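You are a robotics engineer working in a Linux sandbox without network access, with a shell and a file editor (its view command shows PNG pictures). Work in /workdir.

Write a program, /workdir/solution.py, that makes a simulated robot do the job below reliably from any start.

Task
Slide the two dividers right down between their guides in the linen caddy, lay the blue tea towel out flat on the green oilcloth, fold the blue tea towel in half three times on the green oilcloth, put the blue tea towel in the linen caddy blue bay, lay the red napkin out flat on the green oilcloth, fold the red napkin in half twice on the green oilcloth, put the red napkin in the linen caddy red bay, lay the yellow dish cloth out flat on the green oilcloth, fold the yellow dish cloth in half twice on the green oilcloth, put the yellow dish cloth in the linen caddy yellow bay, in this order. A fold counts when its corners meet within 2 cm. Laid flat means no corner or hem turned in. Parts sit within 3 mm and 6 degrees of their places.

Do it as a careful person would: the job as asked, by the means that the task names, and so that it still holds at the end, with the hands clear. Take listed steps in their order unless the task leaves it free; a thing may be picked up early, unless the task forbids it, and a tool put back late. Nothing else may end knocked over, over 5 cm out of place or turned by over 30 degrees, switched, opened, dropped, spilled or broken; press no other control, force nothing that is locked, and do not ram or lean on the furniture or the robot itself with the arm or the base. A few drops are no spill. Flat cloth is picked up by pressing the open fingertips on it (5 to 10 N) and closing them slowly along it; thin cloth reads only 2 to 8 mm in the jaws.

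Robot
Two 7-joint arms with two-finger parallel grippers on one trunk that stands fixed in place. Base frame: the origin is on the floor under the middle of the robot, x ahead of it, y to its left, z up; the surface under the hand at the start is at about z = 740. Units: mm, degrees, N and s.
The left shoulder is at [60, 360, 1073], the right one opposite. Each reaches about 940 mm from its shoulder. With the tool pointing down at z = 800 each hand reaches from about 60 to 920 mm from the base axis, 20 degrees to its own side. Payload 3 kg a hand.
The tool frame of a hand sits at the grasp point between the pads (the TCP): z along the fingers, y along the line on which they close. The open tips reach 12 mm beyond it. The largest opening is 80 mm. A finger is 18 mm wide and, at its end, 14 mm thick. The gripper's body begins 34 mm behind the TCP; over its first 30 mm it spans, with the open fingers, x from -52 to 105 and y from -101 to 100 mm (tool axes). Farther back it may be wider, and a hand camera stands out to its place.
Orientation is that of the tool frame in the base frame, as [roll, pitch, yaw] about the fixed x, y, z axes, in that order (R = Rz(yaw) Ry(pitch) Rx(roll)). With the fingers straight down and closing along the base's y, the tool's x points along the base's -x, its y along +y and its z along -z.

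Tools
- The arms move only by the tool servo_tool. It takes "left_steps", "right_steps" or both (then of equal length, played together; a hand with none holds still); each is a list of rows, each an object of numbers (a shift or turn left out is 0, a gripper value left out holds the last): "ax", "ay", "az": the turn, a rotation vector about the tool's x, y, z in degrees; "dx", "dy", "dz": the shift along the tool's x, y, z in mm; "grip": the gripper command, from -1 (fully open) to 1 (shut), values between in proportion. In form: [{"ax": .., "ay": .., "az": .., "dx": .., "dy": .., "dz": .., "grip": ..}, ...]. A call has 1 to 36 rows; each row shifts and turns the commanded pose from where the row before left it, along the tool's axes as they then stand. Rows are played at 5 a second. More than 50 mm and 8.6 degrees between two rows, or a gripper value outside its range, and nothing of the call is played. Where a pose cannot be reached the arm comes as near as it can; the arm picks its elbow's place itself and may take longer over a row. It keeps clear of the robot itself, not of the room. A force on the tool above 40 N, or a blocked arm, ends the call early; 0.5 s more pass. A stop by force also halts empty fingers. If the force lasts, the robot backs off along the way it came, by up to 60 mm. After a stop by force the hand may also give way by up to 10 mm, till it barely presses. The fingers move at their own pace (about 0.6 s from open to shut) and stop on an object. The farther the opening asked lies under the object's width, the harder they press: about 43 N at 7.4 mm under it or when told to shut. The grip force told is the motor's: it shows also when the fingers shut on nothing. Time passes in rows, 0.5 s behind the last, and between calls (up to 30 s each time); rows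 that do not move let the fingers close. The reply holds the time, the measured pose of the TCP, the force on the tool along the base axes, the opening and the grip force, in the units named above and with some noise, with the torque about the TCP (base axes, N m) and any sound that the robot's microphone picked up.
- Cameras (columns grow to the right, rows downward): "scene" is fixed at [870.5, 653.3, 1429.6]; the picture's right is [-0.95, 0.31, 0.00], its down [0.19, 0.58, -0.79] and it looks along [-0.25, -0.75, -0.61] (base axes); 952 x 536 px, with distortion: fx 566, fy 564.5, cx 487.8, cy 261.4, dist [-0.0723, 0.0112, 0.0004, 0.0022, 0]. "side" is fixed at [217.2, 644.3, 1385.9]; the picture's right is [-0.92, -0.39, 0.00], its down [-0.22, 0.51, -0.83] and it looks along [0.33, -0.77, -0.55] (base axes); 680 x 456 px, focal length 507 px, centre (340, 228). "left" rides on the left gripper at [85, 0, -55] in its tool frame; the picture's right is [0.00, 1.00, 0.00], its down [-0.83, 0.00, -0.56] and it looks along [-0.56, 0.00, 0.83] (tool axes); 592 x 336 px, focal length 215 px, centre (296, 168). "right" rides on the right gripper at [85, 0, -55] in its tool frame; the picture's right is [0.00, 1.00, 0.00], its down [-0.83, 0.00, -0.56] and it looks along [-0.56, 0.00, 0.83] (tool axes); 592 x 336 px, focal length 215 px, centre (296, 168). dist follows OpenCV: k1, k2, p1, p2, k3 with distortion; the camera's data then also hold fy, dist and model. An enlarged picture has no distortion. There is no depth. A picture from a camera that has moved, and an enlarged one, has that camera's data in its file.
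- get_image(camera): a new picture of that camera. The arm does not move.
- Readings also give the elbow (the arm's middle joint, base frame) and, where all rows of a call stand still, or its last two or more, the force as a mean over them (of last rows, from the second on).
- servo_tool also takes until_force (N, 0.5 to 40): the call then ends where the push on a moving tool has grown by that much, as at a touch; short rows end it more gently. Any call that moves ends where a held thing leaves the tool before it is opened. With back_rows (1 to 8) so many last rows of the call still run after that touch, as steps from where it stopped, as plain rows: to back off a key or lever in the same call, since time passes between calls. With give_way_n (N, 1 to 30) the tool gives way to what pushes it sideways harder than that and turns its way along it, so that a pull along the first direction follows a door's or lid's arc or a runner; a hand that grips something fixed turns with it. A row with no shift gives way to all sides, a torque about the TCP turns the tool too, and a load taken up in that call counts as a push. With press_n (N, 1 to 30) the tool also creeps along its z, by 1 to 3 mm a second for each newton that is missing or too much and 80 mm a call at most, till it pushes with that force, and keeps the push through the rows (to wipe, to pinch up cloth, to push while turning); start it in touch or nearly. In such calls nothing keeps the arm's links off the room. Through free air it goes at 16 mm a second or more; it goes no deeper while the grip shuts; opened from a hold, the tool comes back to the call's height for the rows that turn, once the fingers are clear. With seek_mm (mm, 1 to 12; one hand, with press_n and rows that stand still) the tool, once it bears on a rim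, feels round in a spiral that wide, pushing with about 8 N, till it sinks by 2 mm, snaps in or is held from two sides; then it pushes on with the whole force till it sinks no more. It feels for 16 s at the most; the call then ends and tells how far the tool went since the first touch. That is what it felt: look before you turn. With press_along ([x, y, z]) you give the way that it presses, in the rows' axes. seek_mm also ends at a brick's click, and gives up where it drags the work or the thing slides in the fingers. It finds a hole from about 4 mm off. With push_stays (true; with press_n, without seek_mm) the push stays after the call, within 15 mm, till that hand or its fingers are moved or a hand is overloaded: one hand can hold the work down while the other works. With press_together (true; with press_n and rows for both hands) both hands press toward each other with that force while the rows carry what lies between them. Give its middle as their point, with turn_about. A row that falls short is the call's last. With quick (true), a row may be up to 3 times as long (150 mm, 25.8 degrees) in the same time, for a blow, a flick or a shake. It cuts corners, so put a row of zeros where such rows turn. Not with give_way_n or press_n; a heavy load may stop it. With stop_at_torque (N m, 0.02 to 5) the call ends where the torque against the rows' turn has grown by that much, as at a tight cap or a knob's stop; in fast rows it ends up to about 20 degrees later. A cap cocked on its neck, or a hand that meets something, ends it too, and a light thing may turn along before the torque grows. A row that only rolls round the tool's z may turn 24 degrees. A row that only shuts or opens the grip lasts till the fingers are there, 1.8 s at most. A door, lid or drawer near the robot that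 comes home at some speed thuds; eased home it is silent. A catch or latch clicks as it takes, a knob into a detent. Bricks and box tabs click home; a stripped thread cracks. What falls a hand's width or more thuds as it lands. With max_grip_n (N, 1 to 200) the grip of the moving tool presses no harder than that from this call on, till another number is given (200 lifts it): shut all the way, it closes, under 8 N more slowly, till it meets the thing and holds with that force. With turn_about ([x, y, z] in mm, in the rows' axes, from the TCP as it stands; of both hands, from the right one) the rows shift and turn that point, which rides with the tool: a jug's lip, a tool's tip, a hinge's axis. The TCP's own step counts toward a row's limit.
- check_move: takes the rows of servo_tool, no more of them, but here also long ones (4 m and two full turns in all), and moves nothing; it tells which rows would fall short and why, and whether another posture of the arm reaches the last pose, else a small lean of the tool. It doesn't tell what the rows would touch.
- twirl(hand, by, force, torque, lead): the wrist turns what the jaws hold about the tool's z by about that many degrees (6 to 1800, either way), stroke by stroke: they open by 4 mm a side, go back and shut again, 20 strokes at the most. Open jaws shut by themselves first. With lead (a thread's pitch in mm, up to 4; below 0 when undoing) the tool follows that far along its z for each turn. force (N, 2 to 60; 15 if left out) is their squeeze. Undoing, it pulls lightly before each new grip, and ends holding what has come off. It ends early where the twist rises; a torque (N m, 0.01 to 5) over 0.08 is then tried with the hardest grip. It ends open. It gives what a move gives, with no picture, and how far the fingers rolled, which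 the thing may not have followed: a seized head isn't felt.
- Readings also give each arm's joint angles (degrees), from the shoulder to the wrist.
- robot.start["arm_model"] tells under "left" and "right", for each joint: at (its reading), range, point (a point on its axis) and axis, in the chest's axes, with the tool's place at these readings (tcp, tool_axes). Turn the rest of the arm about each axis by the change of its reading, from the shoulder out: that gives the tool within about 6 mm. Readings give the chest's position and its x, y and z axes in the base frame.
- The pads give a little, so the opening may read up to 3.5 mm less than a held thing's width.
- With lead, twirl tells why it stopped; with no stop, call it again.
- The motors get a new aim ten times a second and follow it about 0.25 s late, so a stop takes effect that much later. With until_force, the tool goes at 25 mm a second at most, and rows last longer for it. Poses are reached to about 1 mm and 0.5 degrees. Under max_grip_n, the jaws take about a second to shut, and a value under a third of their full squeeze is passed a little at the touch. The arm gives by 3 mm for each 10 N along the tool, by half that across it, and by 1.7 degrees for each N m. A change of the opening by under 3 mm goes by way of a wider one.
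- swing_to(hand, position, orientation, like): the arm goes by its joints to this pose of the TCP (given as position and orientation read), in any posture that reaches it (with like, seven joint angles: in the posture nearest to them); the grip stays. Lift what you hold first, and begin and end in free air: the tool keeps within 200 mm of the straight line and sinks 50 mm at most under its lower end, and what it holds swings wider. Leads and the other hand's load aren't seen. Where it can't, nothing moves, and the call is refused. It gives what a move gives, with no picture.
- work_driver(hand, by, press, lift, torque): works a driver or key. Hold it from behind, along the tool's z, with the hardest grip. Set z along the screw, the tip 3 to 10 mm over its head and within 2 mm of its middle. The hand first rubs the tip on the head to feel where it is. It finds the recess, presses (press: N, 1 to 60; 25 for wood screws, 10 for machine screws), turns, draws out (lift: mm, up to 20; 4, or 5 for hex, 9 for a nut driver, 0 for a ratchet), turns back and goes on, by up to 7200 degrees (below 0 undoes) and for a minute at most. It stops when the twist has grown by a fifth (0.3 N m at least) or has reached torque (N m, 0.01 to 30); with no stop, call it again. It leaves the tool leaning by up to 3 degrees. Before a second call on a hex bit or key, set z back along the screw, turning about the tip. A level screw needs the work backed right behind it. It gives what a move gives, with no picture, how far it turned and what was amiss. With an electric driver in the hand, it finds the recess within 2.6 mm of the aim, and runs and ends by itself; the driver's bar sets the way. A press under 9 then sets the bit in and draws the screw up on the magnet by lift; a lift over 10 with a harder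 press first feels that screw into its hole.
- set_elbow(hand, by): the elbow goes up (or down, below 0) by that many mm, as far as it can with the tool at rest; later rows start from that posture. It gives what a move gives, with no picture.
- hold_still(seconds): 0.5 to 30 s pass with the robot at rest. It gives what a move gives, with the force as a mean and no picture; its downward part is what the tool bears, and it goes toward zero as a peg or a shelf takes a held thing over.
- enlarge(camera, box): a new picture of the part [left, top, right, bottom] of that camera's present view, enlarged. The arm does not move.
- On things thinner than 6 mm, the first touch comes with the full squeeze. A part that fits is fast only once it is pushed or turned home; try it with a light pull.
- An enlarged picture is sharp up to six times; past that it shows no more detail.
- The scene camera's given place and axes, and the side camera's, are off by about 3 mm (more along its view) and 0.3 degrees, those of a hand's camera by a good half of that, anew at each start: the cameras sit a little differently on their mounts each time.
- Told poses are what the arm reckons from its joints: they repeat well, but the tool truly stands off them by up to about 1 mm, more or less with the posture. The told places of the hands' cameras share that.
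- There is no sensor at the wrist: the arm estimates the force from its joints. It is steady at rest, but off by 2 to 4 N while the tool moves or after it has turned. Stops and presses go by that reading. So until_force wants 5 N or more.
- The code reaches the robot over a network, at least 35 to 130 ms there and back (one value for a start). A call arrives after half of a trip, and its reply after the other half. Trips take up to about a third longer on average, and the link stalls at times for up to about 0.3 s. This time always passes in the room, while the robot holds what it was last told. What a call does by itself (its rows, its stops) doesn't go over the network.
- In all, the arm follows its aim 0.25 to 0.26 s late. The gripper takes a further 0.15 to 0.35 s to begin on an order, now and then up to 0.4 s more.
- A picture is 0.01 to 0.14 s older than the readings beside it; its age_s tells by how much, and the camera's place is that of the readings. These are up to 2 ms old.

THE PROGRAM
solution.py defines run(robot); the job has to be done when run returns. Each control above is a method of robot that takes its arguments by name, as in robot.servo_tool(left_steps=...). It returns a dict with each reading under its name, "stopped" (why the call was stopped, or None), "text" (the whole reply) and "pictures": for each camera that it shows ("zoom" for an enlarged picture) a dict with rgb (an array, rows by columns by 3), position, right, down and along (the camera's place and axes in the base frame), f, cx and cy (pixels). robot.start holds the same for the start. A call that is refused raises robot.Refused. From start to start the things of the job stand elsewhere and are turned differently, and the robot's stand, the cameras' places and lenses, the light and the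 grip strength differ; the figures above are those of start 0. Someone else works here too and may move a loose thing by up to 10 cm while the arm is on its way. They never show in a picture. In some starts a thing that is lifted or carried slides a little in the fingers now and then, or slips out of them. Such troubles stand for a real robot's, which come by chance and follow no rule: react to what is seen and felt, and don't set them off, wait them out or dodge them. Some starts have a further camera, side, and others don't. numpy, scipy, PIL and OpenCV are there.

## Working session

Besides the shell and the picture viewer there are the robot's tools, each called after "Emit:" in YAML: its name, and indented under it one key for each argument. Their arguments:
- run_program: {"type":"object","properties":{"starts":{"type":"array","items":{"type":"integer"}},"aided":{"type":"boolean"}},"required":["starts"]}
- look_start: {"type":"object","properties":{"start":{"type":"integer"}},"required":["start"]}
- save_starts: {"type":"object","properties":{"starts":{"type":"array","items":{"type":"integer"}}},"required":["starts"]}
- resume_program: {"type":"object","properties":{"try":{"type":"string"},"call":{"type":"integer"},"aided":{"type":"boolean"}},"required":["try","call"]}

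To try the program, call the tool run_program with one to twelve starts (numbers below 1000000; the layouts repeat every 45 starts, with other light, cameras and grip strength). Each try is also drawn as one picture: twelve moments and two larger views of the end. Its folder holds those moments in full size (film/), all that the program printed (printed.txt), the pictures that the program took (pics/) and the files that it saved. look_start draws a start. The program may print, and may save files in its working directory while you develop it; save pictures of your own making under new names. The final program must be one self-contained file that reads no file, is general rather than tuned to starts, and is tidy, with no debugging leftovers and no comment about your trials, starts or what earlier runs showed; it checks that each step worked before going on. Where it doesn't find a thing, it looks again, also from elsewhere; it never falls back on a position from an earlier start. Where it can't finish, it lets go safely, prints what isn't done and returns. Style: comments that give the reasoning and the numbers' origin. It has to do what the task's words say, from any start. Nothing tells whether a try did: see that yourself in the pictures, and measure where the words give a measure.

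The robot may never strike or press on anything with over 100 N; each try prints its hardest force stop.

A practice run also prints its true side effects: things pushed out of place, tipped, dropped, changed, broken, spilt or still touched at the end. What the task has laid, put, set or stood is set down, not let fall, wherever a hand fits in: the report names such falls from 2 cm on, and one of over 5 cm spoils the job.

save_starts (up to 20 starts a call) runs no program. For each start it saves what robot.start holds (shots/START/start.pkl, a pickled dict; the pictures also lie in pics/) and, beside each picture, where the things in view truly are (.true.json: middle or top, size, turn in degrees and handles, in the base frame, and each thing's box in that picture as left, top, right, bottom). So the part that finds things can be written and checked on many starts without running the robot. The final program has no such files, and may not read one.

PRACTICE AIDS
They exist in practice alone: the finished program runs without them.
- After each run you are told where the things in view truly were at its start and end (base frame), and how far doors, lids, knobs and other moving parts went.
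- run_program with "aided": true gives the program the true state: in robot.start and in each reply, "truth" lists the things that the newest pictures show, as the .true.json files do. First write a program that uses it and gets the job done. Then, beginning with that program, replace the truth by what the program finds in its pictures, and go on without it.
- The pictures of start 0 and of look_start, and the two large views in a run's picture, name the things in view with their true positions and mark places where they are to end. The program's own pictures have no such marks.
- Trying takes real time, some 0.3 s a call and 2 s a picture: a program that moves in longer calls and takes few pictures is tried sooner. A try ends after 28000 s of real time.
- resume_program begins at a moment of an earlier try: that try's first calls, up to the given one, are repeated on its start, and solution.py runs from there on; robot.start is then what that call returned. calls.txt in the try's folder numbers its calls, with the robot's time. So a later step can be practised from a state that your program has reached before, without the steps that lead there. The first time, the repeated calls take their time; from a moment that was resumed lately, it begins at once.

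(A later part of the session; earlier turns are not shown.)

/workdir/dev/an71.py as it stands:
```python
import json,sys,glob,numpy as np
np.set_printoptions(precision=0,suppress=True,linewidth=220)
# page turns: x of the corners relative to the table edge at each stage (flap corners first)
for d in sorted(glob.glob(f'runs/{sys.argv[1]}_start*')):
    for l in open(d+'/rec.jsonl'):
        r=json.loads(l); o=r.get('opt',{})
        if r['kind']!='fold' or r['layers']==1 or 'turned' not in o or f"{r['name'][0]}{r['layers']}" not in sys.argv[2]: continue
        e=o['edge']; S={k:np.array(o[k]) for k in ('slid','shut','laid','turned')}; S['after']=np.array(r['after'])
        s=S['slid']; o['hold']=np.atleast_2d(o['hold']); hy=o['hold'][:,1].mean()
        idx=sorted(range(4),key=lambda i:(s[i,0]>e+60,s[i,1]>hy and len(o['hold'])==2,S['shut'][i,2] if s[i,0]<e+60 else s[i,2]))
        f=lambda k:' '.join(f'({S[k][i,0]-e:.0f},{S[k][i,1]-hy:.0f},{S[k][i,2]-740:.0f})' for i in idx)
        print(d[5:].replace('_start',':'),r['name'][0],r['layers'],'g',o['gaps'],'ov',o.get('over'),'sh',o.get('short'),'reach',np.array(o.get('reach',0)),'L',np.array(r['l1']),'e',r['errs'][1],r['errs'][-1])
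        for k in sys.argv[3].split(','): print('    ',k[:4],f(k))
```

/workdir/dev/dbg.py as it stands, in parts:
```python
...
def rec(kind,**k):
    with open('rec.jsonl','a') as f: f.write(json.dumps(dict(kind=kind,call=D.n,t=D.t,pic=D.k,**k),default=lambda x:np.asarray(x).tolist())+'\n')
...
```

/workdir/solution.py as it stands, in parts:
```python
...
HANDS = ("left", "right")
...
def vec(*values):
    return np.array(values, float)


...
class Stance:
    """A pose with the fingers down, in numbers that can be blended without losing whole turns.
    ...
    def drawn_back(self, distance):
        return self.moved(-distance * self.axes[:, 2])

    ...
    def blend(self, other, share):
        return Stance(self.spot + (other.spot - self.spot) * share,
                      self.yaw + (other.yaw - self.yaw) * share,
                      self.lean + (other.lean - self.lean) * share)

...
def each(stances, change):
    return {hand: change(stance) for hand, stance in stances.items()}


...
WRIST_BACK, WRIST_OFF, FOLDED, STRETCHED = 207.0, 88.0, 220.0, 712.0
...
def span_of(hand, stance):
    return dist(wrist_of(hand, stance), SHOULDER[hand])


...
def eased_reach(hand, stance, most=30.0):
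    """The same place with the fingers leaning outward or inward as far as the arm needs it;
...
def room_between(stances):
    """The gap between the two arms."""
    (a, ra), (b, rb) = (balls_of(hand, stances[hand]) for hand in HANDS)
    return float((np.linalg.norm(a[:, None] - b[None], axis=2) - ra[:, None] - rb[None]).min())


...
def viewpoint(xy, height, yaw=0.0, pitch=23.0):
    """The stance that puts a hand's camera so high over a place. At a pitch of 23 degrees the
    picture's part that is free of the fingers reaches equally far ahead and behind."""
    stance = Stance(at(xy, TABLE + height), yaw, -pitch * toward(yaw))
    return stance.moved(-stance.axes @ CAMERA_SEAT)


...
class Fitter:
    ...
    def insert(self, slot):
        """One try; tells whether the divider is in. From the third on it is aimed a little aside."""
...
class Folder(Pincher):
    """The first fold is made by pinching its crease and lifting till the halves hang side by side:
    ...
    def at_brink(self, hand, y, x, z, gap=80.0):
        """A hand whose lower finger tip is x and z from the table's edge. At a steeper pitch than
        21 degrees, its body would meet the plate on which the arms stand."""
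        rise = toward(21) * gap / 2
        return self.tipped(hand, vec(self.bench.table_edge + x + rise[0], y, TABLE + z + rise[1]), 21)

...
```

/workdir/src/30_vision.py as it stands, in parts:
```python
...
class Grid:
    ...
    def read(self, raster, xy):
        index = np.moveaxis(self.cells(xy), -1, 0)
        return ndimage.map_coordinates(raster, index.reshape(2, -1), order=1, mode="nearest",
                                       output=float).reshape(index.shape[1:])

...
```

```bash
cd /workdir; python3 dev/an71.py 070 b2,b4 slid,laid,after | cut -c1-200; for s in 90 91 93 94 99 103 109 117 119; do grep -h excess runs/070_start$s/log.txt | sed "s/^/$s /" | cut -c1-100; done
```

```text
070:103 b 2 g [4.6, 3.6] ov 24 sh 39 reach [205.  -0.] L [293. 124. 300. 125.] e 21 286
     slid (-17,-150,-5) (-19,-148,-2) (-14,145,-5) (-15,145,-3)
     laid (129,-133,29) (133,-127,50) (134,139,27) (149,139,33)
     afte (179,-142,19) (200,-142,12) (177,143,15) (197,141,10)
070:103 b 4 g [7.3] ov 24 sh 48 reach [  1. 295.] L [118. 155. 125. 176.] e 21 45
     slid (-13,-46,11) (-14,-20,20) (270,-14,6) (270,-36,9)
     laid (212,-44,34) (234,-6,59) (257,-22,11) (260,-44,5)
     afte (272,-46,1) (294,-17,1) (258,-24,6) (259,-45,3)
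070:103 b 2 g [4.6, 4.0] ov 24 sh 39 reach [205.  -1.] L [297. 122. 296. 123.] e 19 283
     slid (-19,-149,-3) (-18,-147,0) (-18,140,-9) (-18,145,3)
     laid (141,-141,30) (146,-132,54) (142,134,24) (145,139,33)
     afte (174,-139,17) (192,-141,3) (172,134,18) (189,142,8)
070:103 b 4 g [4.3] ov 20 sh 55 reach [  3. 296.] L [115. 146. 121. 155.] e 13 18
     slid (-13,-47,2) (-12,-29,17) (268,-40,9) (259,-23,16)
     laid (223,-49,44) (231,-39,47) (266,-43,10) (256,-27,14)
     afte (264,-45,13) (272,-32,12) (266,-44,10) (258,-28,7)
070:109 b 2 g [3.8, 2.9] ov 24 sh 39 reach [206.  -1.] L [302. 121. 300. 111.] e 19 289
     slid (-17,-143,1) (-16,-149,3) (-17,150,-4) (-18,147,6)
     laid (146,-140,37) (151,-145,48) (133,137,33) (145,115,58)
     afte (168,-143,7) (186,-148,10) (180,141,15) (198,138,1)
070:109 b 4 g [4.3] ov 24 sh 48 reach [  2. 300.] L [117. 142. 117. 157.] e 16 34
     slid (-21,-40,8) (-16,-21,6) (265,-43,1) (267,-26,13)
     laid (241,-36,55) (240,-18,53) (261,-45,1) (266,-28,6)
     afte (279,-34,7) (278,-15,10) (262,-45,1) (267,-27,4)
070:117 b 2 g [4.2, 3.8] ov 24 sh 39 reach [206.  -0.] L [284. 133. 306. 131.] e 20 287
     slid (-17,-146,-10) (-19,-147,-1) (-22,145,-2) (-19,146,-1)
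     laid (145,-144,30) (141,-138,47) (136,134,18) (143,134,31)
     afte (176,-145,25) (196,-143,20) (203,135,8) (209,140,14)
070:117 b 2 g [2.8, 3.8] ov 20 sh 39 reach [205.  -3.] L [306. 104. 298.  98.] e 21 288
     slid (-13,-140,-7) (-17,-145,6) (-14,151,7) (-15,149,8)
     laid (146,-121,27) (139,-135,59) (150,147,39) (156,142,46)
     afte (165,-126,19) (183,-137,35) (165,150,19) (183,142,21)
070:117 b 4 g [4.2] ov 20 sh 55 reach [  9. 302.] L [108. 151.  99. 150.] e 23 28
     slid (16,-38,20) (10,-62,39) (280,-25,18) (273,-43,19)
     laid (237,-17,22) (246,-23,9) (274,-22,11) (263,-45,3)
     afte (252,-21,14) (247,-24,7) (275,-22,5) (264,-45,4)
070:119 b 2 g [4.0, 3.3] ov 24 sh 39 reach [205.  -3.] L [295. 116. 303. 121.] e 21 288
     slid (-17,-146,-5) (-18,-143,-4) (-19,147,-11) (-21,151,3)
     laid (136,-136,20) (136,-134,47) (130,140,23) (139,147,35)
     afte (167,-140,23) (188,-139,14) (182,143,20) (195,147,3)
070:119 b 4 g [4.3] ov 20 sh 48 reach [  8. 297.] L [137. 143. 121. 147.] e 12 35
     slid (-2,-37,13) (-4,-16,22) (283,-18,2) (277,-5,14)
     laid (238,-41,39) (237,-32,44) (277,-24,2) (269,-8,18)
     afte (260,-42,1) (267,-33,2) (277,-26,1) (274,-10,8)
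070:119 b 2 g [2.6, 3.0] ov 20 sh 39 reach [203.  -1.] L [300. 109. 303. 103.] e 16 296
     slid (-17,-138,-1) (-15,-147,-3) (-13,154,1) (-12,145,13)
     laid (147,-131,38) (150,-139,45) (139,152,30) (159,141,36)
     afte (170,-133,9) (181,-144,9) (161,151,19) (177,147,7)
070:119 b 4 g [4.6] ov 24 sh 48 reach [  3. 301.] L [115. 149. 107. 157.] e 12 27
     slid (0,-31,9) (-10,-43,10) (280,-20,5) (282,-5,20)
     laid (236,-29,41) (239,-38,46) (275,-23,5) (275,-12,21)
     afte (268,-25,10) (268,-37,6) (275,-24,4) (277,-12,15)
070:90 b 2 g [2.8, 2.8] ov 20 sh 39 reach [204.  -0.] L [298. 109. 296. 109.] e 29 289
     slid (-16,-145,-3) (-15,-145,0) (-15,149,-5) (-16,149,6)
     laid (149,-137,44) (151,-135,46) (140,143,29) (162,137,48)
     afte (172,-142,11) (186,-141,9) (158,147,16) (187,146,11)
070:90 b 4 g [4.4] ov 20 sh 48 reach [ -1. 297.] L [108. 143. 109. 149.] e 14 31
     slid (-6,-41,8) (-7,-28,9) (280,-37,5) (280,-8,15)
     laid (244,-36,40) (240,-23,43) (274,-38,3) (274,-9,16)
     afte (268,-40,8) (272,-24,9) (274,-38,3) (278,-11,11)
070:91 b 2 g [2.7, 3.4] ov 24 sh 39 reach [208.   0.] L [300. 105. 297. 126.] e 27 284
     slid (-15,-150,-9) (-18,-150,3) (-17,145,3) (-19,147,5)
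     laid (149,-120,44) (160,-136,55) (149,136,44) (152,134,48)
     afte (173,-132,7) (198,-141,6) (172,141,6) (186,143,4)
070:91 b 4 g [5.2] ov 20 sh 48 reach [ -6. 299.] L [113. 147. 111. 151.] e 13 24
     slid (4,-17,7) (-6,-41,5) (281,-24,4) (277,-10,6)
     laid (234,-16,33) (238,-40,43) (274,-26,5) (262,-22,6)
     afte (260,-15,8) (266,-38,3) (275,-26,4) (263,-22,5)
070:93 b 2 g [2.7, 3.0] ov 20 sh 39 reach [207.  -2.] L [297. 105. 298. 112.] e 15 291
     slid (-12,-151,-6) (-14,-151,4) (-12,143,-3) (-16,146,3)
     laid (152,-148,39) (162,-143,44) (148,136,42) (158,136,46)
     afte (176,-149,10) (192,-148,1) (176,141,10) (186,142,3)
070:93 b 4 g [4.6] ov 20 sh 48 reach [ -2. 297.] L [105. 151. 107. 152.] e 8 17
     slid (-12,-44,-2) (-14,-30,10) (276,-39,3) (274,-29,10)
     laid (232,-45,46) (244,-28,45) (274,-40,3) (272,-29,11)
     afte (268,-43,13) (274,-27,8) (274,-40,3) (272,-28,7)
070:94 b 2 g [4.3, 3.2] ov 24 sh 39 reach [205.  -6.] L [301. 120. 300. 111.] e 27 286
     slid (-19,-151,-3) (-19,-150,4) (-18,142,-10) (-23,146,0)
     laid (132,-146,36) (152,-147,50) (142,129,28) (141,134,41)
     afte (166,-148,9) (188,-148,5) (166,132,21) (193,137,14)
070:94 b 4 g [5.2] ov 24 sh 55 reach [  5. 300.] L [117. 144. 121. 155.] e 13 25
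     slid (-19,-44,1) (-19,-22,8) (270,-41,14) (262,-16,21)
     laid (228,-42,52) (229,-26,54) (260,-45,12) (246,-27,21)
     afte (264,-42,15) (270,-23,14) (260,-46,10) (251,-36,8)
90 [232 t=367 r=701] excess [ 2.3 -2.   0.6 -2.2] [0.  1.2 3.5 3.9]
90 [250 t=391 r=755] excess [3.6 5.5 1.6 5. ] [3.4 5.8 1.9 2.4]
90 [266 t=414 r=806] excess [ 4.5 -4.2  5.6  1.8] [4.5 0.7 5.5 5.9]
90 [368 t=577 r=1189] excess [ 0.  -2.7  4.1 -1.1] [0.  0.2 4.7 5.5]
90 [383 t=599 r=1236] excess [ -6.   -2.7  72.5 125.4] [ 0.   1.9  2.1 47.9]
90 [626 t=1020 r=1980] excess [ 3.2 -2.3 -0.4 -2.2] [1.  0.3 5.3 8. ]
90 [641 t=1041 r=2035] excess [-1.9 -2.   0.5 -2.6] [5.9 1.9 2.5 3.8]
91 [275 t=476 r=861] excess [2.9 2.4 0.8 0.6] [1.6 1.8 1.2 4.6]
91 [294 t=503 r=921] excess [ 5.9  1.   2.8 22.7] [16.   0.   3.   4.4]
91 [311 t=528 r=983] excess [9.4 0.4 7.  3.8] [10.4  0.5  5.9  6.5]
93 [131 t=187 r=340] excess [1.4 1.2 0.1 0.4] [0.5 0.5 2.6 3.6]
93 [150 t=212 r=394] excess [2.8 1.3 3.6 8.5] [4.8 1.7 2.5 4.5]
93 [166 t=236 r=458] excess [1.6 3.6 3.4 5. ] [4.4 0.4 5.1 4.9]
93 [527 t=838 r=1501] excess [5.1 0.7 5.4 0.8] [1.5 1.4 3.5 4.7]
93 [543 t=860 r=1549] excess [-1.1  3.2  1.8 -1.6] [2.  3.8 3.4 4.8]
93 [703 t=1116 r=2068] excess [-0.9  2.2  1.5 -0.8] [0.  1.1 3.3 4.4]
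93 [719 t=1137 r=2117] excess [-0.5  1.1  0.6  5.5] [4.2 1.2 3.5 4.4]
94 [140 t=217 r=421] excess [ 2.3 -0.6  3.5 -2.4] [0.  0.  2.9 2.6]
94 [158 t=243 r=479] excess [ 7.1 16.   6.5  7. ] [ 2.  10.7  5.4  6.5]
94 [174 t=268 r=545] excess [13.7 -2.8 17.1  8.1] [8.5 0.9 4.9 4.9]
94 [320 t=518 r=1041] excess [ 3.6 -1.5  3.2 -1.6] [1.9 0.  5.7 4.3]
94 [337 t=544 r=1107] excess [ 3.1 -3.7  2.6  4. ] [7.7 2.7 0.9 1.9]
94 [465 t=758 r=1497] excess [ 0.1 -1.6  6.6 -2.3] [0.8 0.4 5.7 5.1]
94 [482 t=783 r=1559] excess [ -1.2 -20.2   7.7   1.4] [10.5  0.2  3.   4.4]
94 [714 t=1184 r=2278] excess [ 4.3 -2.6  3.8 -1.9] [1.2 0.  3.4 4.5]
94 [730 t=1208 r=2328] excess [ 6.3 -1.9  3.7  2.9] [2.9 4.9 1.2 4.9]
99 [150 t=234 r=445] excess [4.  2.3 1.3 1.7] [1.6 0.9 5.  6.1]
99 [258 t=413 r=859] excess [3.  2.3 0.8 0. ] [1.4 1.  1.5 4.5]
99 [322 t=520 r=1094] excess [5.5 2.1 0.4 1. ] [1.3 1.9 3.9 3. ]
99 [597 t=1005 r=1907] excess [ 2.9  2.9 -0.3  2.2] [1.3 1.3 3.3 4.9]
103 [177 t=267 r=480] excess [-0.1  1.3  1.6 -0.7] [2.2 0.  6.2 4.3]
103 [195 t=292 r=539] excess [-1.  20.9  6.  21. ] [ 9.4 10.1  5.9  4.5]
103 [211 t=316 r=601] excess [14.9  7.8 21.2 28.8] [28.9 16.5  6.2  5.3]
103 [449 t=724 r=1523] excess [-0.5  0.1  2.3  0.6] [0.  0.  6.3 4. ]
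103 [467 t=749 r=1580] excess [ 3.  18.5  1.9 19.2] [ 1.4 15.8  3.9  8.1]
103 [483 t=772 r=1630] excess [11.7 -1.  17.3  8.4] [10.1  4.2  7.9  5.9]
103 [580 t=929 r=1995] excess [-0.5  1.5  3.9 -0.4] [2.  0.6 6.3 3. ]
103 [596 t=951 r=2040] excess [ -1.9 -13.6  -0.8  -3.8] [9.7 0.1 3.5 1.9]
109 [184 t=292 r=577] excess [ 3.6  0.   3.1 -0.2] [3.2 0.  4.  6.2]
109 [203 t=318 r=635] excess [ 7.6 17.4  6.1  7.9] [ 3.9 12.1  4.1  4.3]
109 [219 t=341 r=686] excess [13.3 -4.7 13.5  9.7] [10.6  0.   9.2  6.2]
109 [521 t=869 r=1507] excess [ 2.  -0.2  4.8  0.9] [1.1 0.  4.7 6. ]
109 [537 t=891 r=1559] excess [-1.  -9.9  2.9 -0.5] [9.8 0.5 3.4 3.5]
109 [650 t=1067 r=1903] excess [ 3.5 -0.4  4.2  1.5] [1.5 1.2 1.1 4.8]
109 [666 t=1089 r=1946] excess [  5.5 -21.9   4.6  32.1] [17.3  0.   4.8  6.7]
117 [297 t=499 r=980] excess [ 5.   1.2  1.4 -0.2] [1.9 1.4 3.1 6.6]
117 [315 t=524 r=1038] excess [-9.9 29.4 12.  27.7] [15.7  1.1  6.4  5.7]
117 [389 t=646 r=1269] excess [ 7.1 -4.7 16.7  1.2] [ 1.9  4.9 12.1  5.8]
117 [488 t=806 r=1541] excess [6.6 0.2 1.5 0.4] [2.4 1.5 3.6 4.9]
117 [506 t=831 r=1585] excess [11.7  0.8  4.  -5.8] [1.9 6.8 1.  8.7]
117 [522 t=855 r=1637] excess [ 4.9  3.7 -4.   3.4] [8.6 2.2 4.7 4.5]
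119 [212 t=370 r=653] excess [ 1.8 -2.   0.  -0.5] [0.  0.  5.3 5.3]
119 [230 t=397 r=712] excess [ 0.9 12.4  8.6 17. ] [7.1 6.2 2.8 4.1]
119 [247 t=423 r=772] excess [33.3 -3.8 17.7  0.4] [16.7  2.9  5.6  4.3]
119 [448 t=789 r=1497] excess [-2.2 -1.1  5.4 -1.8] [0.6 0.  6.6 6.4]
119 [467 t=816 r=1547] excess [ 6.3  6.   8.7 -0.6] [1.  4.2 3.6 5.1]
119 [483 t=842 r=1599] excess [11.5  1.7  3.5  9.7] [13.2  2.1  9.1  3.3]
119 [576 t=986 r=1871] excess [-3.6 -1.  -0.  -0.6] [0.6 0.  3.  4.1]
119 [592 t=1009 r=1923] excess [ -4.1 -14.2   6.4 -14.6] [1.3 0.7 2.7 3.2]
```

```bash
cd /workdir; echo; grep -n -B7 -A3 "REDO" runs/070_start99/log.txt | cut -c1-220 | head -40; echo; awk 'NR>0' runs/070_start91/log.txt | awk -F'[][ ]' '$2>=505 && $2<=560' | cut -c1-230; echo; awk -F'[][ ]' '$2>=592 && $2<=640' runs/070_start119/log.txt | cut -c1-200 | head -20
```

```text
64-[139 t=216 r=394] STOP servo_tool row 1 (right hand): the force on the tool passed its limit at 40 N  [583, -91, 754] [22, 54, 22, 89, -28, 42, -124] [321, -88, 754] [41, 20, 2, 156, -13, 3, 57]
65-[140 t=219 r=401] pinch 46 ['l z2.2 g2.5 f0.5', 'r z2.1 g2.5 f0.4']
66-[148 t=234 r=444] look 22 0.51 own [[359,-231,741],[363,-232,742],[362,60,753],[364,60,750]] open 0.52 top 753.0
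67-[150 t=234 r=445] fold 1 [2, 4, 291, 291, 292, 292] 0.52
68-[150 t=234 r=445] excess [4.  2.3 1.3 1.7] [1.6 0.9 5.  6.1]
69-[150 t=234 r=445] act slide  [2. 1. 5. 6.]
70-[152 t=239 r=453] bear ['z2.5 lack0.5 f4.5']
71:[153 t=242 r=460] REDO the arms would meet
72-[156 t=248 r=472] elbow right [22.7, -0.1, -14.3, 111.3, 3.2, 91.7, 7.8]
73-[158 t=248 r=473] look 25 0.42 own [[244,-152,731],[244,-152,737],[238,132,749],[240,129,746]] open 0.46 top 757.0
74-[158 t=248 r=473] act in  
--
116-[247 t=393 r=812] STOP servo_tool row 1 (right hand): the force on the tool passed its limit at 40 N  [582, -94, 755] [23, 54, 21, 89, -26, 42, -124] [318, -97, 754] [44, 20, 0, 158, -6, 2, 49]
117-[248 t=399 r=823] pinch 46 ['l z2.5 g2.8 f-1.0', 'r z2.0 g2.8 f6.0']
118-[256 t=413 r=858] look 35 0.51 own [[357,61,745],[357,61,743],[359,-236,741],[362,-234,743]] open 0.51 top 750.0
119-[258 t=413 r=859] fold 1 [0, 4, 295, 295, 297, 297] 0.5
120-[258 t=413 r=859] excess [3.  2.3 0.8 0. ] [1.4 1.  1.5 4.5]
121-[258 t=413 r=859] act slide  [1. 1. 2. 4.]
122-[260 t=418 r=865] bear ['z2.4 lack0.6 f7.4']
123:[261 t=420 r=871] REDO the arms would meet
124-[265 t=425 r=884] look 38 0.44 own [[243,135,740],[243,135,739],[242,-155,735],[244,-153,738]] open 0.48 top 757.0
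125-[265 t=425 r=884] act in  
126-[271 t=435 r=899] look 39 0.50 own [[360,106,745],[361,107,743],[364,-192,741],[366,-190,743]] open 0.5 top 754.0
--
145-[311 t=505 r=1054] pinch 46 ['l z2.3 g3.0 f-0.5', 'r z2.6 g2.5 f1.4']
146-[318 t=520 r=1092] elbow right [29.7, -0.5, -21.2, 111.2, 3.2, 91.6, 7.9]
147-[320 t=520 r=1093] look 45 0.51 own [[357,-233,741],[360,-231,743],[359,59,746],[360,62,745]] open 0.52 top 751.0
148-[322 t=520 r=1094] fold 1 [3, 4, 290, 292, 293, 295] 0.51
149-[322 t=520 r=1094] excess [5.5 2.1 0.4 1. ] [1.3 1.9 3.9 3. ]
150-[322 t=520 r=1094] act slide  [1. 2. 4. 3.]
151-[324 t=525 r=1102] bear ['z2.4 lack0.6 f4.7']
152:[325 t=527 r=1109] REDO the arms would meet
153-[328 t=534 r=1120] elbow right [32.2, 0.1, -23.7, 111.0, 3.0, 91.7, 7.6]
154-[330 t=534 r=1121] look 48 0.41 own [[240,-153,731],[240,-150,738],[236,130,741],[237,133,741]] open 0.46 top 757.0
155-[330 t=534 r=1121] act in  
--
275-[586 t=987 r=1869] pinch 46 ['l z2.0 g2.8 f2.4', 'r z1.7 g3.0 f7.9']
276-[593 t=1005 r=1905] elbow right [15.8, -0.5, -7.3, 111.1, 3.3, 91.6, 8.3]
277-[595 t=1005 r=1906] look 76 0.51 own [[358,-233,741],[360,-229,742],[359,63,745],[359,64,743]] open 0.52 top 750.0
278-[597 t=1005 r=1907] fold 1 [1, 4, 292, 293, 296, 297] 0.51

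[507 t=872 r=1777] elbow left [14.7, 14.9, 5.2, 91.5, 6.4, 95.3, 19.4]
[509 t=872 r=1778] look 70 0.59 own [[408,110,758],[637,-45,747],[454,-217,741],[454,-151,762]] open 0.59 top 773.0
[509 t=872 r=1778] act A1.00  
[511 t=877 r=1785] bear ['z1.5 lack0.5 f1.9', 'z3.0 lack-1.0 f9.3']
[513 t=881 r=1792] pinch 44.0 ['l z1.6 g8.4 f3.4', 'r z3.1 g2.5 f7.5']
[517 t=888 r=1809] taut [(2.5, 10.7), (2.5, 7.3)] 237
[521 t=897 r=1833] bear ['z1.3 lack0.8 f5.3', 'z3.0 lack-0.2 f4.8']
[527 t=904 r=1844] look 71 0.58 own [[447,60,760],[675,63,745],[668,-208,745],[628,-135,761]] open 0.59 top 771.0
[527 t=904 r=1844] act A0.66  
[529 t=909 r=1851] bear ['z1.8 lack0.2 f7.5', 'z3.2 lack-0.2 f6.0']
[530 t=912 r=1858] pinch 44.0 ['l z2.0 g3.1 f7.7', 'r z3.6 g3.4 f6.8']
[533 t=917 r=1871] taut [(2.9, 3.3), (3.3, 7.8)] 271
[546 t=934 r=1908] SHORT {'right': (array([ 548.3, -360.8, 1136.2]), 0.0, array([-23.,   0.]), array([ 547.8, -360.6, 1137. ]), [-3.5, 2.3, 3.5, 103.3, -0.2, 97.3, 0.0]), 'left': (array([ 842.1,  -40.8, 1109.2]), 0.0, array([  6.7
[546 t=934 r=1908] TROUBLE an arm fell short
[557 t=945 r=1929] SHORT {'right': (array([ 548.3, -360.8, 1136.2]), 0.0, array([-23.,   0.]), array([ 547.6, -360.3, 1136.8]), [-3.4, 2.2, 3.4, 103.5, 0.1, 97.1, 0.1]), 'left': (array([ 842.1,  -40.8, 1109.2]), 0.0, array([  6.7,
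[557 t=945 r=1929] TROUBLE an arm fell short

[592 t=1009 r=1923] fold 2 [1, 7, 7, 35, 36, 40] 0.46
[592 t=1009 r=1923] excess [ -4.1 -14.2   6.4 -14.6] [1.3 0.7 2.7 3.2]
[594 t=1012 r=1925] bay red [ 767.8 -404.4] -1.43 169.1 171.3 0.97
[597 t=1014 r=1927] look 105 0.23 own [[570,-113,771],[565,-118,742],[566,-119,741],[530,-113,756]] open 0.24 top 771.0
[597 t=1014 r=1927] act slide  [2. 1. 3. 3.]
[599 t=1018 r=1933] bear ['z4.8 lack1.2 f2.2']
[608 t=1034 r=1983] look 109 0.14 own [[416,20,928],[405,23,954],[398,23,951],[407,21,920]] open 0.12 top 956.0
[612 t=1042 r=2010] STOP servo_tool row 9 (right hand): the arm was blocked [550, 335, 1136] [5, 3, -3, 103, 1, 97, 2] [751, -379, 798] [-20, 49, 21, 91, -23, 45, -79]
[612 t=1042 r=2010] REDO stopped in row 9 (right hand): the arm was blocked; the commanded pose is now the measured one
[615 t=1046 r=2023] STOP servo_tool row 2 (right hand): the arm was blocked [550, 334, 1136] [5, 3, -3, 102, 1, 98, 3] [750, -378, 801] [-20, 48, 21, 91, -23, 46, -79]
[615 t=1046 r=2023] LETGO stopped in row 2 (right hand): the arm was blocked; the commanded pose is now the measured one
[622 t=1059 r=2082] bear ['z4.3 lack-2.2 f21.4']
[628 t=1071 r=2110] elbow right [9.2, 10.7, 3.0, 96.7, 3.9, 94.8, 11.8]
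[630 t=1071 r=2112] look 109 0.18 own [[497,46,769],[511,80,751],[509,108,745],[493,45,762]] open 0.19 top 777.0
[632 t=1071 r=2113] look 109 0.18 own [[497,46,769],[511,80,751],[509,108,745],[493,45,762]] open 0.19 top 777.0
[632 t=1071 r=2113] act drape  
[635 t=1077 r=2121] bear ['z3.7 lack-1.7 f13.6']
[637 t=1080 r=2131] pinch 44.0 ['r z3.5 g2.0 f10.0']
[638 t=1082 r=2135] STOP servo_tool row 4 (right hand): the held thing left the tool [548, 333, 1138] [4, 2, -2, 103, 1, 97, 2] [474, 14, 816] [28, 27, 13, 125, -12, 28, 5]
[638 t=1082 r=2135] TROUBLE stopped in row 4 (right hand): the held thing left the tool; the commanded pose is now the measured one
```

```bash
cd /workdir; cat > dev/an72.py <<'E'
import json,sys,glob,numpy as np
np.set_printoptions(precision=0,suppress=True,linewidth=220)
for d in sorted(glob.glob(f'runs/{sys.argv[1]}_start*')):
    for l in open(d+'/rec.jsonl'):
        r=json.loads(l); o=r.get('opt',{})
        if r['kind'] not in('stow','miss'): continue
        if len(sys.argv)>2 and r['name'][0] not in sys.argv[2]: continue
        if r['kind']=='miss': print(d[5:].replace('_start',':'),r['name'][0],'MISS',o.get('gaps'),o.get('over')); continue
        e=o['edge']; hy=o['hold'][0][1]; S={k:np.array(o[k]) for k in ('slid','shut','up','laid')}; S['after']=np.array(r['after']); idx=np.argsort(S['shut'][:,2])
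        sp=lambda c:max(np.hypot(*(a-b)[:2]) for a in c for b in c)
        print(d[5:].replace('_start',':'),r['name'][0],'g',o['gaps'],o['upgap'],'ov',o['over'],'in',o['inset'],'rd',o['reachdown'] and round(o['reachdown']),'astr',r['astray'],'spread',r['errs0'][-1],*[round(sp(S[k])) for k in S])
        for k in ('shut','after'):
            ref=np.array([e,hy,740]) if k=='shut' else np.array([*r['bay'],746]); print('     ',k,' '.join('(%.0f,%.0f,%.0f)'%tuple(c-ref) for c in S[k][idx]))
E
python3 dev/an72.py 070
```

```text
Traceback (most recent call last):
  File "/workdir/dev/an72.py", line 9, in <module>
    e=o['edge']; hy=o['hold'][0][1]; S={k:np.array(o[k]) for k in ('slid','shut','up','laid')}; S['after']=np.array(r['after']); idx=np.argsort(S['shut'][:,2])
      ~^^^^^^^^
KeyError: 'edge'
```

```bash
cd /workdir; python3 - <<'E'
s=open('dev/an72.py').read()
s=s.replace("        if r['kind'] not in('stow','miss'): continue\n","        if r['kind']=='look': prev=o\n        if r['kind'] not in('stow','miss'): continue\n        if r['kind']=='stow': o={**prev,**o}\n")
open('dev/an72.py','w').write(s)
E
python3 dev/an72.py 070; grep '"redo"' runs/070_start94/rec.jsonl | cut -c1-100; sed -n '/^\[533 /,/^\[546 /p' runs/070_start91/log.txt | cut -c1-400; sed -n 528,540p runs/070_start91/calls.txt | cut -c1-150; awk '$1>=530 && $1<=540' runs/070_start91/grip.txt
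```

```text
070:103 b g [7.9] 7.3 ov 27 in 42 rd -79 astr 0 spread 18 20 16 21 24 23
      shut (-7,34,31) (-17,46,31) (-6,49,42) (-11,35,49)
      after (45,-78,16) (62,-77,21) (63,-93,24) (51,-89,26)
070:103 r g [4.0] 3.6 ov 27 in 48 rd -77 astr 0 spread 15 14 37 51 50 30
      shut (-17,43,4) (-25,41,11) (9,26,56) (-16,39,61)
      after (-74,72,1) (-77,75,1) (-47,73,25) (-53,79,28)
070:109 b g [7.9] 7.7 ov 27 in 42 rd -86 astr 0 spread 34 41 34 40 40 50
      shut (-14,37,12) (-3,19,31) (-9,3,44) (-10,27,46)
      after (57,-62,11) (30,-74,11) (18,-93,23) (41,-93,25)
070:109 r g [5.0] 3.6 ov 22 in 60 rd -72 astr 0 spread 21 23 16 21 21 25
      shut (-9,58,16) (-7,60,24) (-15,49,35) (-17,48,45)
      after (-61,72,1) (-63,73,2) (-70,65,1) (-84,61,11)
070:117 b g [8.0] 7.7 ov 22 in 42 rd -86 astr 0 spread 28 30 29 28 28 31
      shut (5,23,13) (2,18,20) (-6,46,22) (-5,25,38)
      after (33,-63,15) (31,-74,9) (51,-71,27) (24,-87,23)
070:119 b g [8.2] 7.9 ov 27 in 42 rd -92 astr 0 spread 27 28 27 27 26 32
      shut (-8,28,30) (-3,46,30) (-2,34,30) (-5,19,41)
      after (42,-76,17) (60,-90,10) (49,-85,9) (28,-92,11)
070:90 b g [7.2] 7.2 ov 27 in 42 rd -90 astr 149 spread 31 31 39 39 38 55
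      shut (-10,39,9) (-6,7,34) (-5,46,40) (-7,32,42)
      after (47,-51,21) (9,-58,18) (57,-84,8) (44,-84,14)
070:90 r g [3.6] 3.6 ov 27 in 60 rd -20 astr 0 spread 16 12 26 53 49 64
      shut (-24,58,-20) (-27,43,6) (-1,47,45) (-9,55,50)
      after (-12,80,12) (-62,71,6) (-61,66,13) (-75,71,13)
070:91 b g [8.2] 7.9 ov 27 in 42 rd -85 astr 141 spread 24 24 28 28 27 29
      shut (-3,32,30) (-2,25,30) (-8,38,33) (-8,52,35)
      after (43,-72,12) (35,-87,12) (53,-75,14) (61,-95,17)
070:93 b g [8.2] 7.7 ov 22 in 42 rd -76 astr 0 spread 17 19 17 18 17 20
      shut (-10,47,21) (-2,37,28) (2,51,30) (-2,34,34)
      after (56,-77,9) (44,-79,8) (61,-89,2) (45,-88,8)
070:93 r g [5.0] 4.2 ov 27 in 60 rd -82 astr 0 spread 50 57 56 56 52 79
      shut (-22,50,1) (26,56,17) (-30,50,22) (-2,25,44)
      after (-77,60,1) (-12,70,6) (-91,75,18) (-31,63,32)
070:93 y g [4.5] 4.3 ov 22 in 46 rd -76 astr 0 spread 15 16 15 26 20 12
      shut (-12,45,22) (-12,44,24) (2,48,29) (-0,44,35)
      after (-69,64,1) (-70,66,2) (-58,66,13) (-69,63,11)
070:94 b g [7.8] 7.8 ov 27 in 42 rd -85 astr 527 spread 25 28 28 26 27 35
      shut (0,29,24) (0,45,27) (-6,36,43) (-9,18,46)
      after (42,-67,5) (57,-69,2) (47,-94,25) (31,-93,25)
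070:94 r MISS [3.2] 22
070:94 r MISS [2.9] 30
070:94 r MISS [2.0] 33
070:94 r g [4.1] 3.5 ov 22 in 48 rd -71 astr 0 spread 22 22 31 40 40 16
      shut (-7,48,16) (-6,48,16) (15,26,41) (3,29,54)
      after (-58,72,1) (-58,74,2) (-48,62,29) (-54,62,27)
070:94 y g [12.8] 6.7 ov 22 in 46 rd -83 astr 0 spread 9 11 16 22 26 10
      shut (-22,30,20) (-12,39,36) (-12,36,38) (-8,37,45)
      after (-82,61,1) (-80,62,16) (-77,52,23) (-74,55,26)
{"kind": "redo", "call": 401, "t": 646.6, "pic": 76, "name": "red", "why": "the red napkin could not
[533 t=917 r=1871] taut [(2.9, 3.3), (3.3, 7.8)] 271
[546 t=934 r=1908] SHORT {'right': (array([ 548.3, -360.8, 1136.2]), 0.0, array([-23.,   0.]), array([ 547.8, -360.6, 1137. ]), [-3.5, 2.3, 3.5, 103.3, -0.2, 97.3, 0.0]), 'left': (array([ 842.1,  -40.8, 1109.2]), 0.0, array([  6.7, -13.7]), array([ 811.9,  134.3, 1109.2]), [12.9, 56.9, 7.6, 26.0, -0.1, 92.5, 16.8])}
528 907.3 s servo_tool
529 908.9 s servo_tool
530 912.0 s servo_tool
531 913.4 s servo_tool
532 915.8 s servo_tool
533 916.6 s servo_tool
534 918.4 s servo_tool
535 921.0 s servo_tool
536 922.1 s servo_tool
537 924.7 s servo_tool
538 924.8 s enlarge
539 924.9 s enlarge
540 926.7 s servo_tool
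530 912.0 3.1 4.8 3.4 7.2 
531 913.4 2.9 3.7 3.3 7.2 
532 915.8 2.9 3.2 3.3 7.0 
533 916.6 2.9 3.3 3.3 7.8 
534 918.4 2.9 3.5 3.3 7.2 
535 921.0 2.9 3.5 3.1 6.8 
536 922.1 55.2 0.1 54.8 0.0 
537 924.7 80.0 0.0 79.8 0.0 
540 926.7 80.0 0.0 79.8 0.1 
```

```bash
cd /workdir; cat dev/looks.py; ls runs/070_start91 | grep -E "v0(69|7[0-3])"; python3 - <<'E'
import cv2,glob,numpy as np
fs=sorted(glob.glob('runs/070_start91/v07[0-2]*.jpg'))
ims=[cv2.resize(cv2.imread(f),(400,345)) for f in fs]
g=sorted(glob.glob('runs/070_start91/film/*')); print(g[-5:])
cv2.imwrite('view/a.png',np.hstack(ims))
E
```

```text
#!/usr/bin/env python3
"""looks.py run width tag starts... : one row per start"""
import sys,glob,cv2,numpy as np
run,w,tag=sys.argv[1],int(sys.argv[2]),sys.argv[3]; rows=[]; cols=int(2000//w)
for s in sys.argv[4:]:
    s,_,rng=s.partition(':'); fs=sorted(glob.glob(f'runs/{run}_start{s}/v*_{tag}.jpg'))
    if rng: a,b=map(int,rng.split('-')); fs=[f for f in fs if a<=int(f.split('/v')[-1][:3])<=b]
    ims=[]
    for f in fs:
        im=cv2.imread(f); im=cv2.resize(im,(w,int(im.shape[0]*w/im.shape[1])),interpolation=cv2.INTER_AREA); cv2.putText(im,s+':'+f.split('/v')[-1][:3].lstrip('0'),(2,12),0,0.4,(0,255,255)); ims.append(im)
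    for i in range(0,len(ims),cols):
        r=ims[i:i+cols]; H=max(x.shape[0] for x in r); rows.append(np.hstack([np.pad(x,((0,H-x.shape[0]),(0,0),(0,0))) for x in r]))
W=max(r.shape[1] for r in rows); cv2.imwrite('view/a.png',np.vstack([np.pad(r,((0,0),(0,W-r.shape[1]),(0,0))) for r in rows]))
v069_look.jpg
v070_look.jpg
v071_look.jpg
['runs/070_start91/film/07_613s.png', 'runs/070_start91/film/08_759s.png', 'runs/070_start91/film/09_888s.png', 'runs/070_start91/film/10_1094s.png', 'runs/070_start91/film/11_1251s.png']
```

View /workdir/view/a.png

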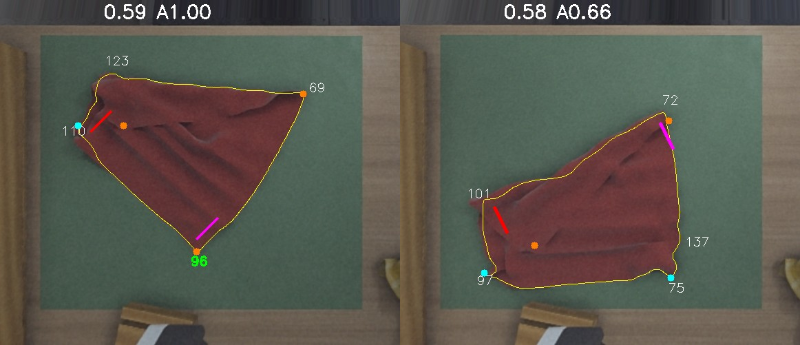

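```bash
cd /workdir; cat > /tmp/t1.py <<'E'
import sys; sys.path.insert(0,'/workdir')
import solution as S, numpy as np
from solution import *
class B: pass
for Ox,Oy in ((471,-90),(521,-140),(521,-40),(571,-90)):
  b=B(); b.table_edge=Ox-214; b.middle=vec(Ox,Oy); b.arms=None
  f=Folder(b)
  for w in (284,293,302):
    off={'left':w/2-32,'right':-w/2+32}; lane=Oy
    while span_of("right", f.at_brink("right", lane + off["right"], -25, -13).drawn_back(25)) < FOLDED - 10: lane+=5
    e={h:f.at_brink(h,lane+off[h],-26,-13) for h in HANDS}
    r=[room_between({h:eased_reach(h,s.drawn_back(60)) for h,s in e.items()})]+[room_between(each(e,lambda s:s.drawn_back(k))) for k in (25,0)]
    out=[]
    for yaw in (0,45,90,135):
        st={'right':eased_reach('right',Stance(vec(b.table_edge+80,lane,800),yaw)),'left':viewpoint(b.middle+(-30,380),480)}
        g={h:eased_reach(h,s.drawn_back(60)) for h,s in e.items()}
        out.append(min(room_between({h:st[h].blend(g[h],t) for h in HANDS}) for t in np.linspace(0,1,12)))
    print(Ox,Oy,w,lane,np.round(r),np.round(out))
E
python3 /tmp/t1.py; cat > dev/an73.py <<'E'
import json,sys,glob,numpy as np
rows=[]
for run in sys.argv[1].split(','):
  for d in sorted(glob.glob(f'runs/{run}_start*')):
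    L=[json.loads(l) for l in open(d+'/rec.jsonl')]; L=[r for r in L if r['kind']=='look']
    for a,b,c in zip(L,L[1:],L[2:]):
        o=b['opt']
        if o.get('edge') is True and b['truth']: rows.append((round(a['share'],2),o['act'],a['name'][0],round(b['share'],2),int(min(k[2] for k in b['truth']['own_corners'])-740),round(c['share'],2)))
for r in sorted(rows): print(*r,end=' | ')
E
python3 dev/an73.py 070,068,058
```

```text
471 -90 284 -15 [ 5. 69. 69.] [5. 5. 5. 5.]
471 -90 293 -10 [ 4. 76. 76.] [4. 4. 4. 4.]
471 -90 302 -5 [ 4. 84. 84.] [4. 4. 4. 4.]
521 -140 284 -60 [23. 69. 69.] [23. 23. 23. 23.]
521 -140 293 -55 [32. 76. 76.] [32. 32. 32. 32.]
521 -140 302 -50 [40. 84. 84.] [40. 40. 40. 40.]
521 -40 284 -40 [32. 69. 69.] [32. 32. 32. 32.]
521 -40 293 -40 [38. 76. 76.] [38. 38. 38. 38.]
521 -40 302 -40 [44. 84. 84.] [44. 44. 44. 44.]
571 -90 284 -90 [35. 69. 69.] [35. 35. 35. 35.]
571 -90 293 -90 [42. 76. 76.] [42. 42. 42. 42.]
571 -90 302 -90 [50. 84. 84.] [50. 50. 50. 50.]Traceback (most recent call last):
  File "/workdir/dev/an73.py", line 5, in <module>
    L=[json.loads(l) for l in open(d+'/rec.jsonl')]; L=[r for r in L if r['kind']=='look']
                              ~~~~^^^^^^^^^^^^^^^^
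FileNotFoundError: [Errno 2] No such file or directory: 'runs/058_start117/rec.jsonl'
```

```bash
cd /workdir; sed -i 's/eased_reach(h,s.drawn_back(60))/eased_reach(h,s.drawn_back(60),10)/g' /tmp/t1.py; sed -i 's/print(Ox,Oy,w,lane,np.round(r),np.round(out))/print(Ox,Oy,w,lane,np.round(r),np.round(out),round(span_of("right",g["right"])),round(span_of("left",g["left"])))/' /tmp/t1.py; python3 /tmp/t1.py; sed -i "s/    L=\[json.loads(l) for l in open(d+'\/rec.jsonl')\]/    if not glob.glob(d+'\/rec.jsonl'): continue\n    L=[json.loads(l) for l in open(d+'\/rec.jsonl')]/" dev/an73.py; python3 dev/an73.py 070,068,058
```

```text
471 -90 284 -15 [38. 69. 69.] [38. 38. 38. 38.] 215 242
471 -90 293 -10 [46. 76. 76.] [46. 46. 46. 46.] 216 233
471 -90 302 -5 [53. 84. 84.] [53. 53. 53. 53.] 216 225
521 -140 284 -60 [48. 69. 69.] [48. 48. 48. 48.] 206 274
521 -140 293 -55 [56. 76. 76.] [56. 56. 56. 56.] 207 267
521 -140 302 -50 [64. 84. 84.] [64. 64. 64. 64.] 207 259
521 -40 284 -40 [48. 69. 69.] [48. 48. 48. 48.] 221 258
521 -40 293 -40 [56. 76. 76.] [56. 56. 56. 56.] 217 254
521 -40 302 -40 [64. 84. 84.] [64. 64. 64. 64.] 214 251
571 -90 284 -90 [49. 69. 69.] [49. 49. 49. 49.] 222 324
571 -90 293 -90 [58. 76. 76.] [58. 58. 58. 58.] 220 320
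571 -90 302 -90 [66. 84. 84.] [66. 66. 66. 66.] 217 317
0.58 A0.86 b 0.87 -47 0.9 | 0.59 A0.86 b 0.83 -53 0.85 | 0.6 A0.92 y 0.34 -64 0.69 | 0.61 A0.73 b 0.54 1 0.61 | 0.61 A1.00 b 0.67 -45 0.94 | 0.62 A0.70 b 0.74 1 0.86 | 0.62 A1.00 b 0.57 -48 0.71 | 0.66 A0.86 b 0.59 -55 0.81 | 0.67 A1.00 r 0.75 -66 0.99 | 0.68 A0.86 b 0.62 -55 0.77 | 0.69 A0.86 b 0.62 -44 0.74 | 0.69 A1.00 b 0.74 -71 0.98 | 0.69 A1.00 b 0.82 -59 0.96 | 0.69 A1.00 r 0.78 -61 0.96 | 0.7 A1.00 b 0.76 -60 0.97 | 0.71 A1.00 r 0.7 -72 0.97 | 0.71 A1.00 y 0.65 -74 0.98 | 0.71 A1.00 y 0.72 -65 1.0 | 0.72 A1.00 y 0.76 -54 1.02 | 0.74 A0.81 b 0.73 -109 1.0 | 0.74 A0.86 b 0.6 -11 0.79 | 0.74 A0.86 b 0.72 -57 0.94 | 0.75 A0.92 b 0.74 -73 1.0 | 0.75 A1.43 y 0.7 -62 0.99 | 0.76 A1.37 r 0.77 -65 0.96 | 0.76 A1.45 b 0.69 -67 0.92 | 0.77 A0.56 b 0.71 -2 0.79 | 0.77 A1.23 r 0.82 -55 1.01 | 0.77 A1.42 b 0.8 -64 0.98 | 0.77 A1.53 r 0.64 -57 0.82 | 0.78 A0.56 b 0.89 -48 0.8 | 0.79 A0.56 b 0.63 -69 0.78 | 0.79 A0.70 b 0.82 -49 0.2 | 0.79 A1.15 b 0.77 -56 0.98 | 0.79 A1.26 r 0.76 -70 0.94 | 0.79 A1.32 r 0.74 -56 0.94 | 0.79 A1.37 b 0.72 -71 1.0 | 0.79 A1.42 b 0.77 -58 0.94 | 0.8 A1.24 r 0.71 -62 0.8 | 0.8 A1.52 r 0.68 -55 0.86 | 0.81 A1.11 b 0.66 -70 0.85 | 0.81 A1.49 r 0.78 -58 1.0 | 0.82 A1.24 b 0.82 -44 1.0 | 0.82 A1.40 b 0.77 -58 0.99 | 0.83 A1.25 b 0.72 -72 0.98 | 0.84 A0.85 b 0.85 -42 0.99 | 0.84 A1.03 b 0.7 -75 0.9 | 0.84 A1.49 r 0.73 -56 0.94 | 0.85 A0.70 b 0.77 -50 0.99 | 0.85 A1.11 b 0.82 -55 0.98 | 0.85 A1.12 b 0.71 -55 0.85 | 0.85 A1.29 b 0.82 -48 1.01 | 0.85 A1.47 r 0.78 -54 1.0 | 0.86 A0.50 b 0.72 1 0.83 | 0.86 A0.83 b 0.78 -63 0.9 | 0.86 A1.25 b 0.82 -56 1.0 | 0.86 A1.26 b 0.79 -50 0.98 | 0.86 A1.26 b 0.84 -40 0.94 | 0.87 A1.16 b 0.78 -58 1.0 | 0.87 A1.50 b 0.77 -59 0.94 | 0.88 A1.26 b 0.74 -73 1.01 | 0.88 A1.39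 b 0.8 -47 0.94 | 0.89 A1.13 b 0.76 -47 0.9 | 0.89 A1.15 b 0.77 -60 1.01 | 0.89 A1.17 r 0.76 -74 1.01 | 0.89 A1.24 r 0.78 -53 0.97 | 0.89 A1.25 b 0.8 -48 0.93 | 0.89 A1.47 b 0.83 -58 1.01 | 0.89 A1.48 y 0.71 -72 1.01 | 0.9 A1.07 b 0.75 -50 0.91 | 0.9 A1.09 b 0.76 -50 0.9 | 0.9 A1.09 b 0.77 -40 0.9 | 0.9 A1.10 b 0.82 -57 0.99 | 0.9 A1.11 b 0.77 -46 0.89 | 0.9 A1.17 b 0.85 -49 1.0 | 0.9 A1.26 b 0.87 -42 0.98 | 0.9 A1.49 r 0.77 -70 1.0 | 0.91 A1.07 b 0.78 -41 0.9 | 0.91 A1.21 b 0.75 -72 1.02 | 0.91 A1.31 b 0.82 -57 0.99 | 0.91 A1.48 b 0.85 -55 0.99 | 0.92 A1.21 b 0.77 -71 1.0 | 0.93 A1.24 b 0.69 -75 0.94 | 0.93 A1.31 b 0.84 -50 1.0 | 0.93 A1.50 b 0.84 -58 0.99 | 0.94 A1.18 y 0.72 -58 0.98 | 0.94 A1.51 b 0.81 -59 1.0 | 0.95 A1.14 b 0.79 -61 0.99 | 0.97 A1.28 b 0.82 -57 0.99 | 0.97 A1.43 r 0.83 -39 0.99 | 0.98 A1.31 r 0.69 -68 0.89 | 0.98 A1.46 b 0.85 -47 1.0 | 1.0 A1.19 b 0.82 -56 1.0 | 1.0 A1.39 b 0.79 -73 1.02 | 1.0 A1.52 b 0.76 -57 0.94 | 1.01 A1.39 y 0.72 -75 1.01 | 
```

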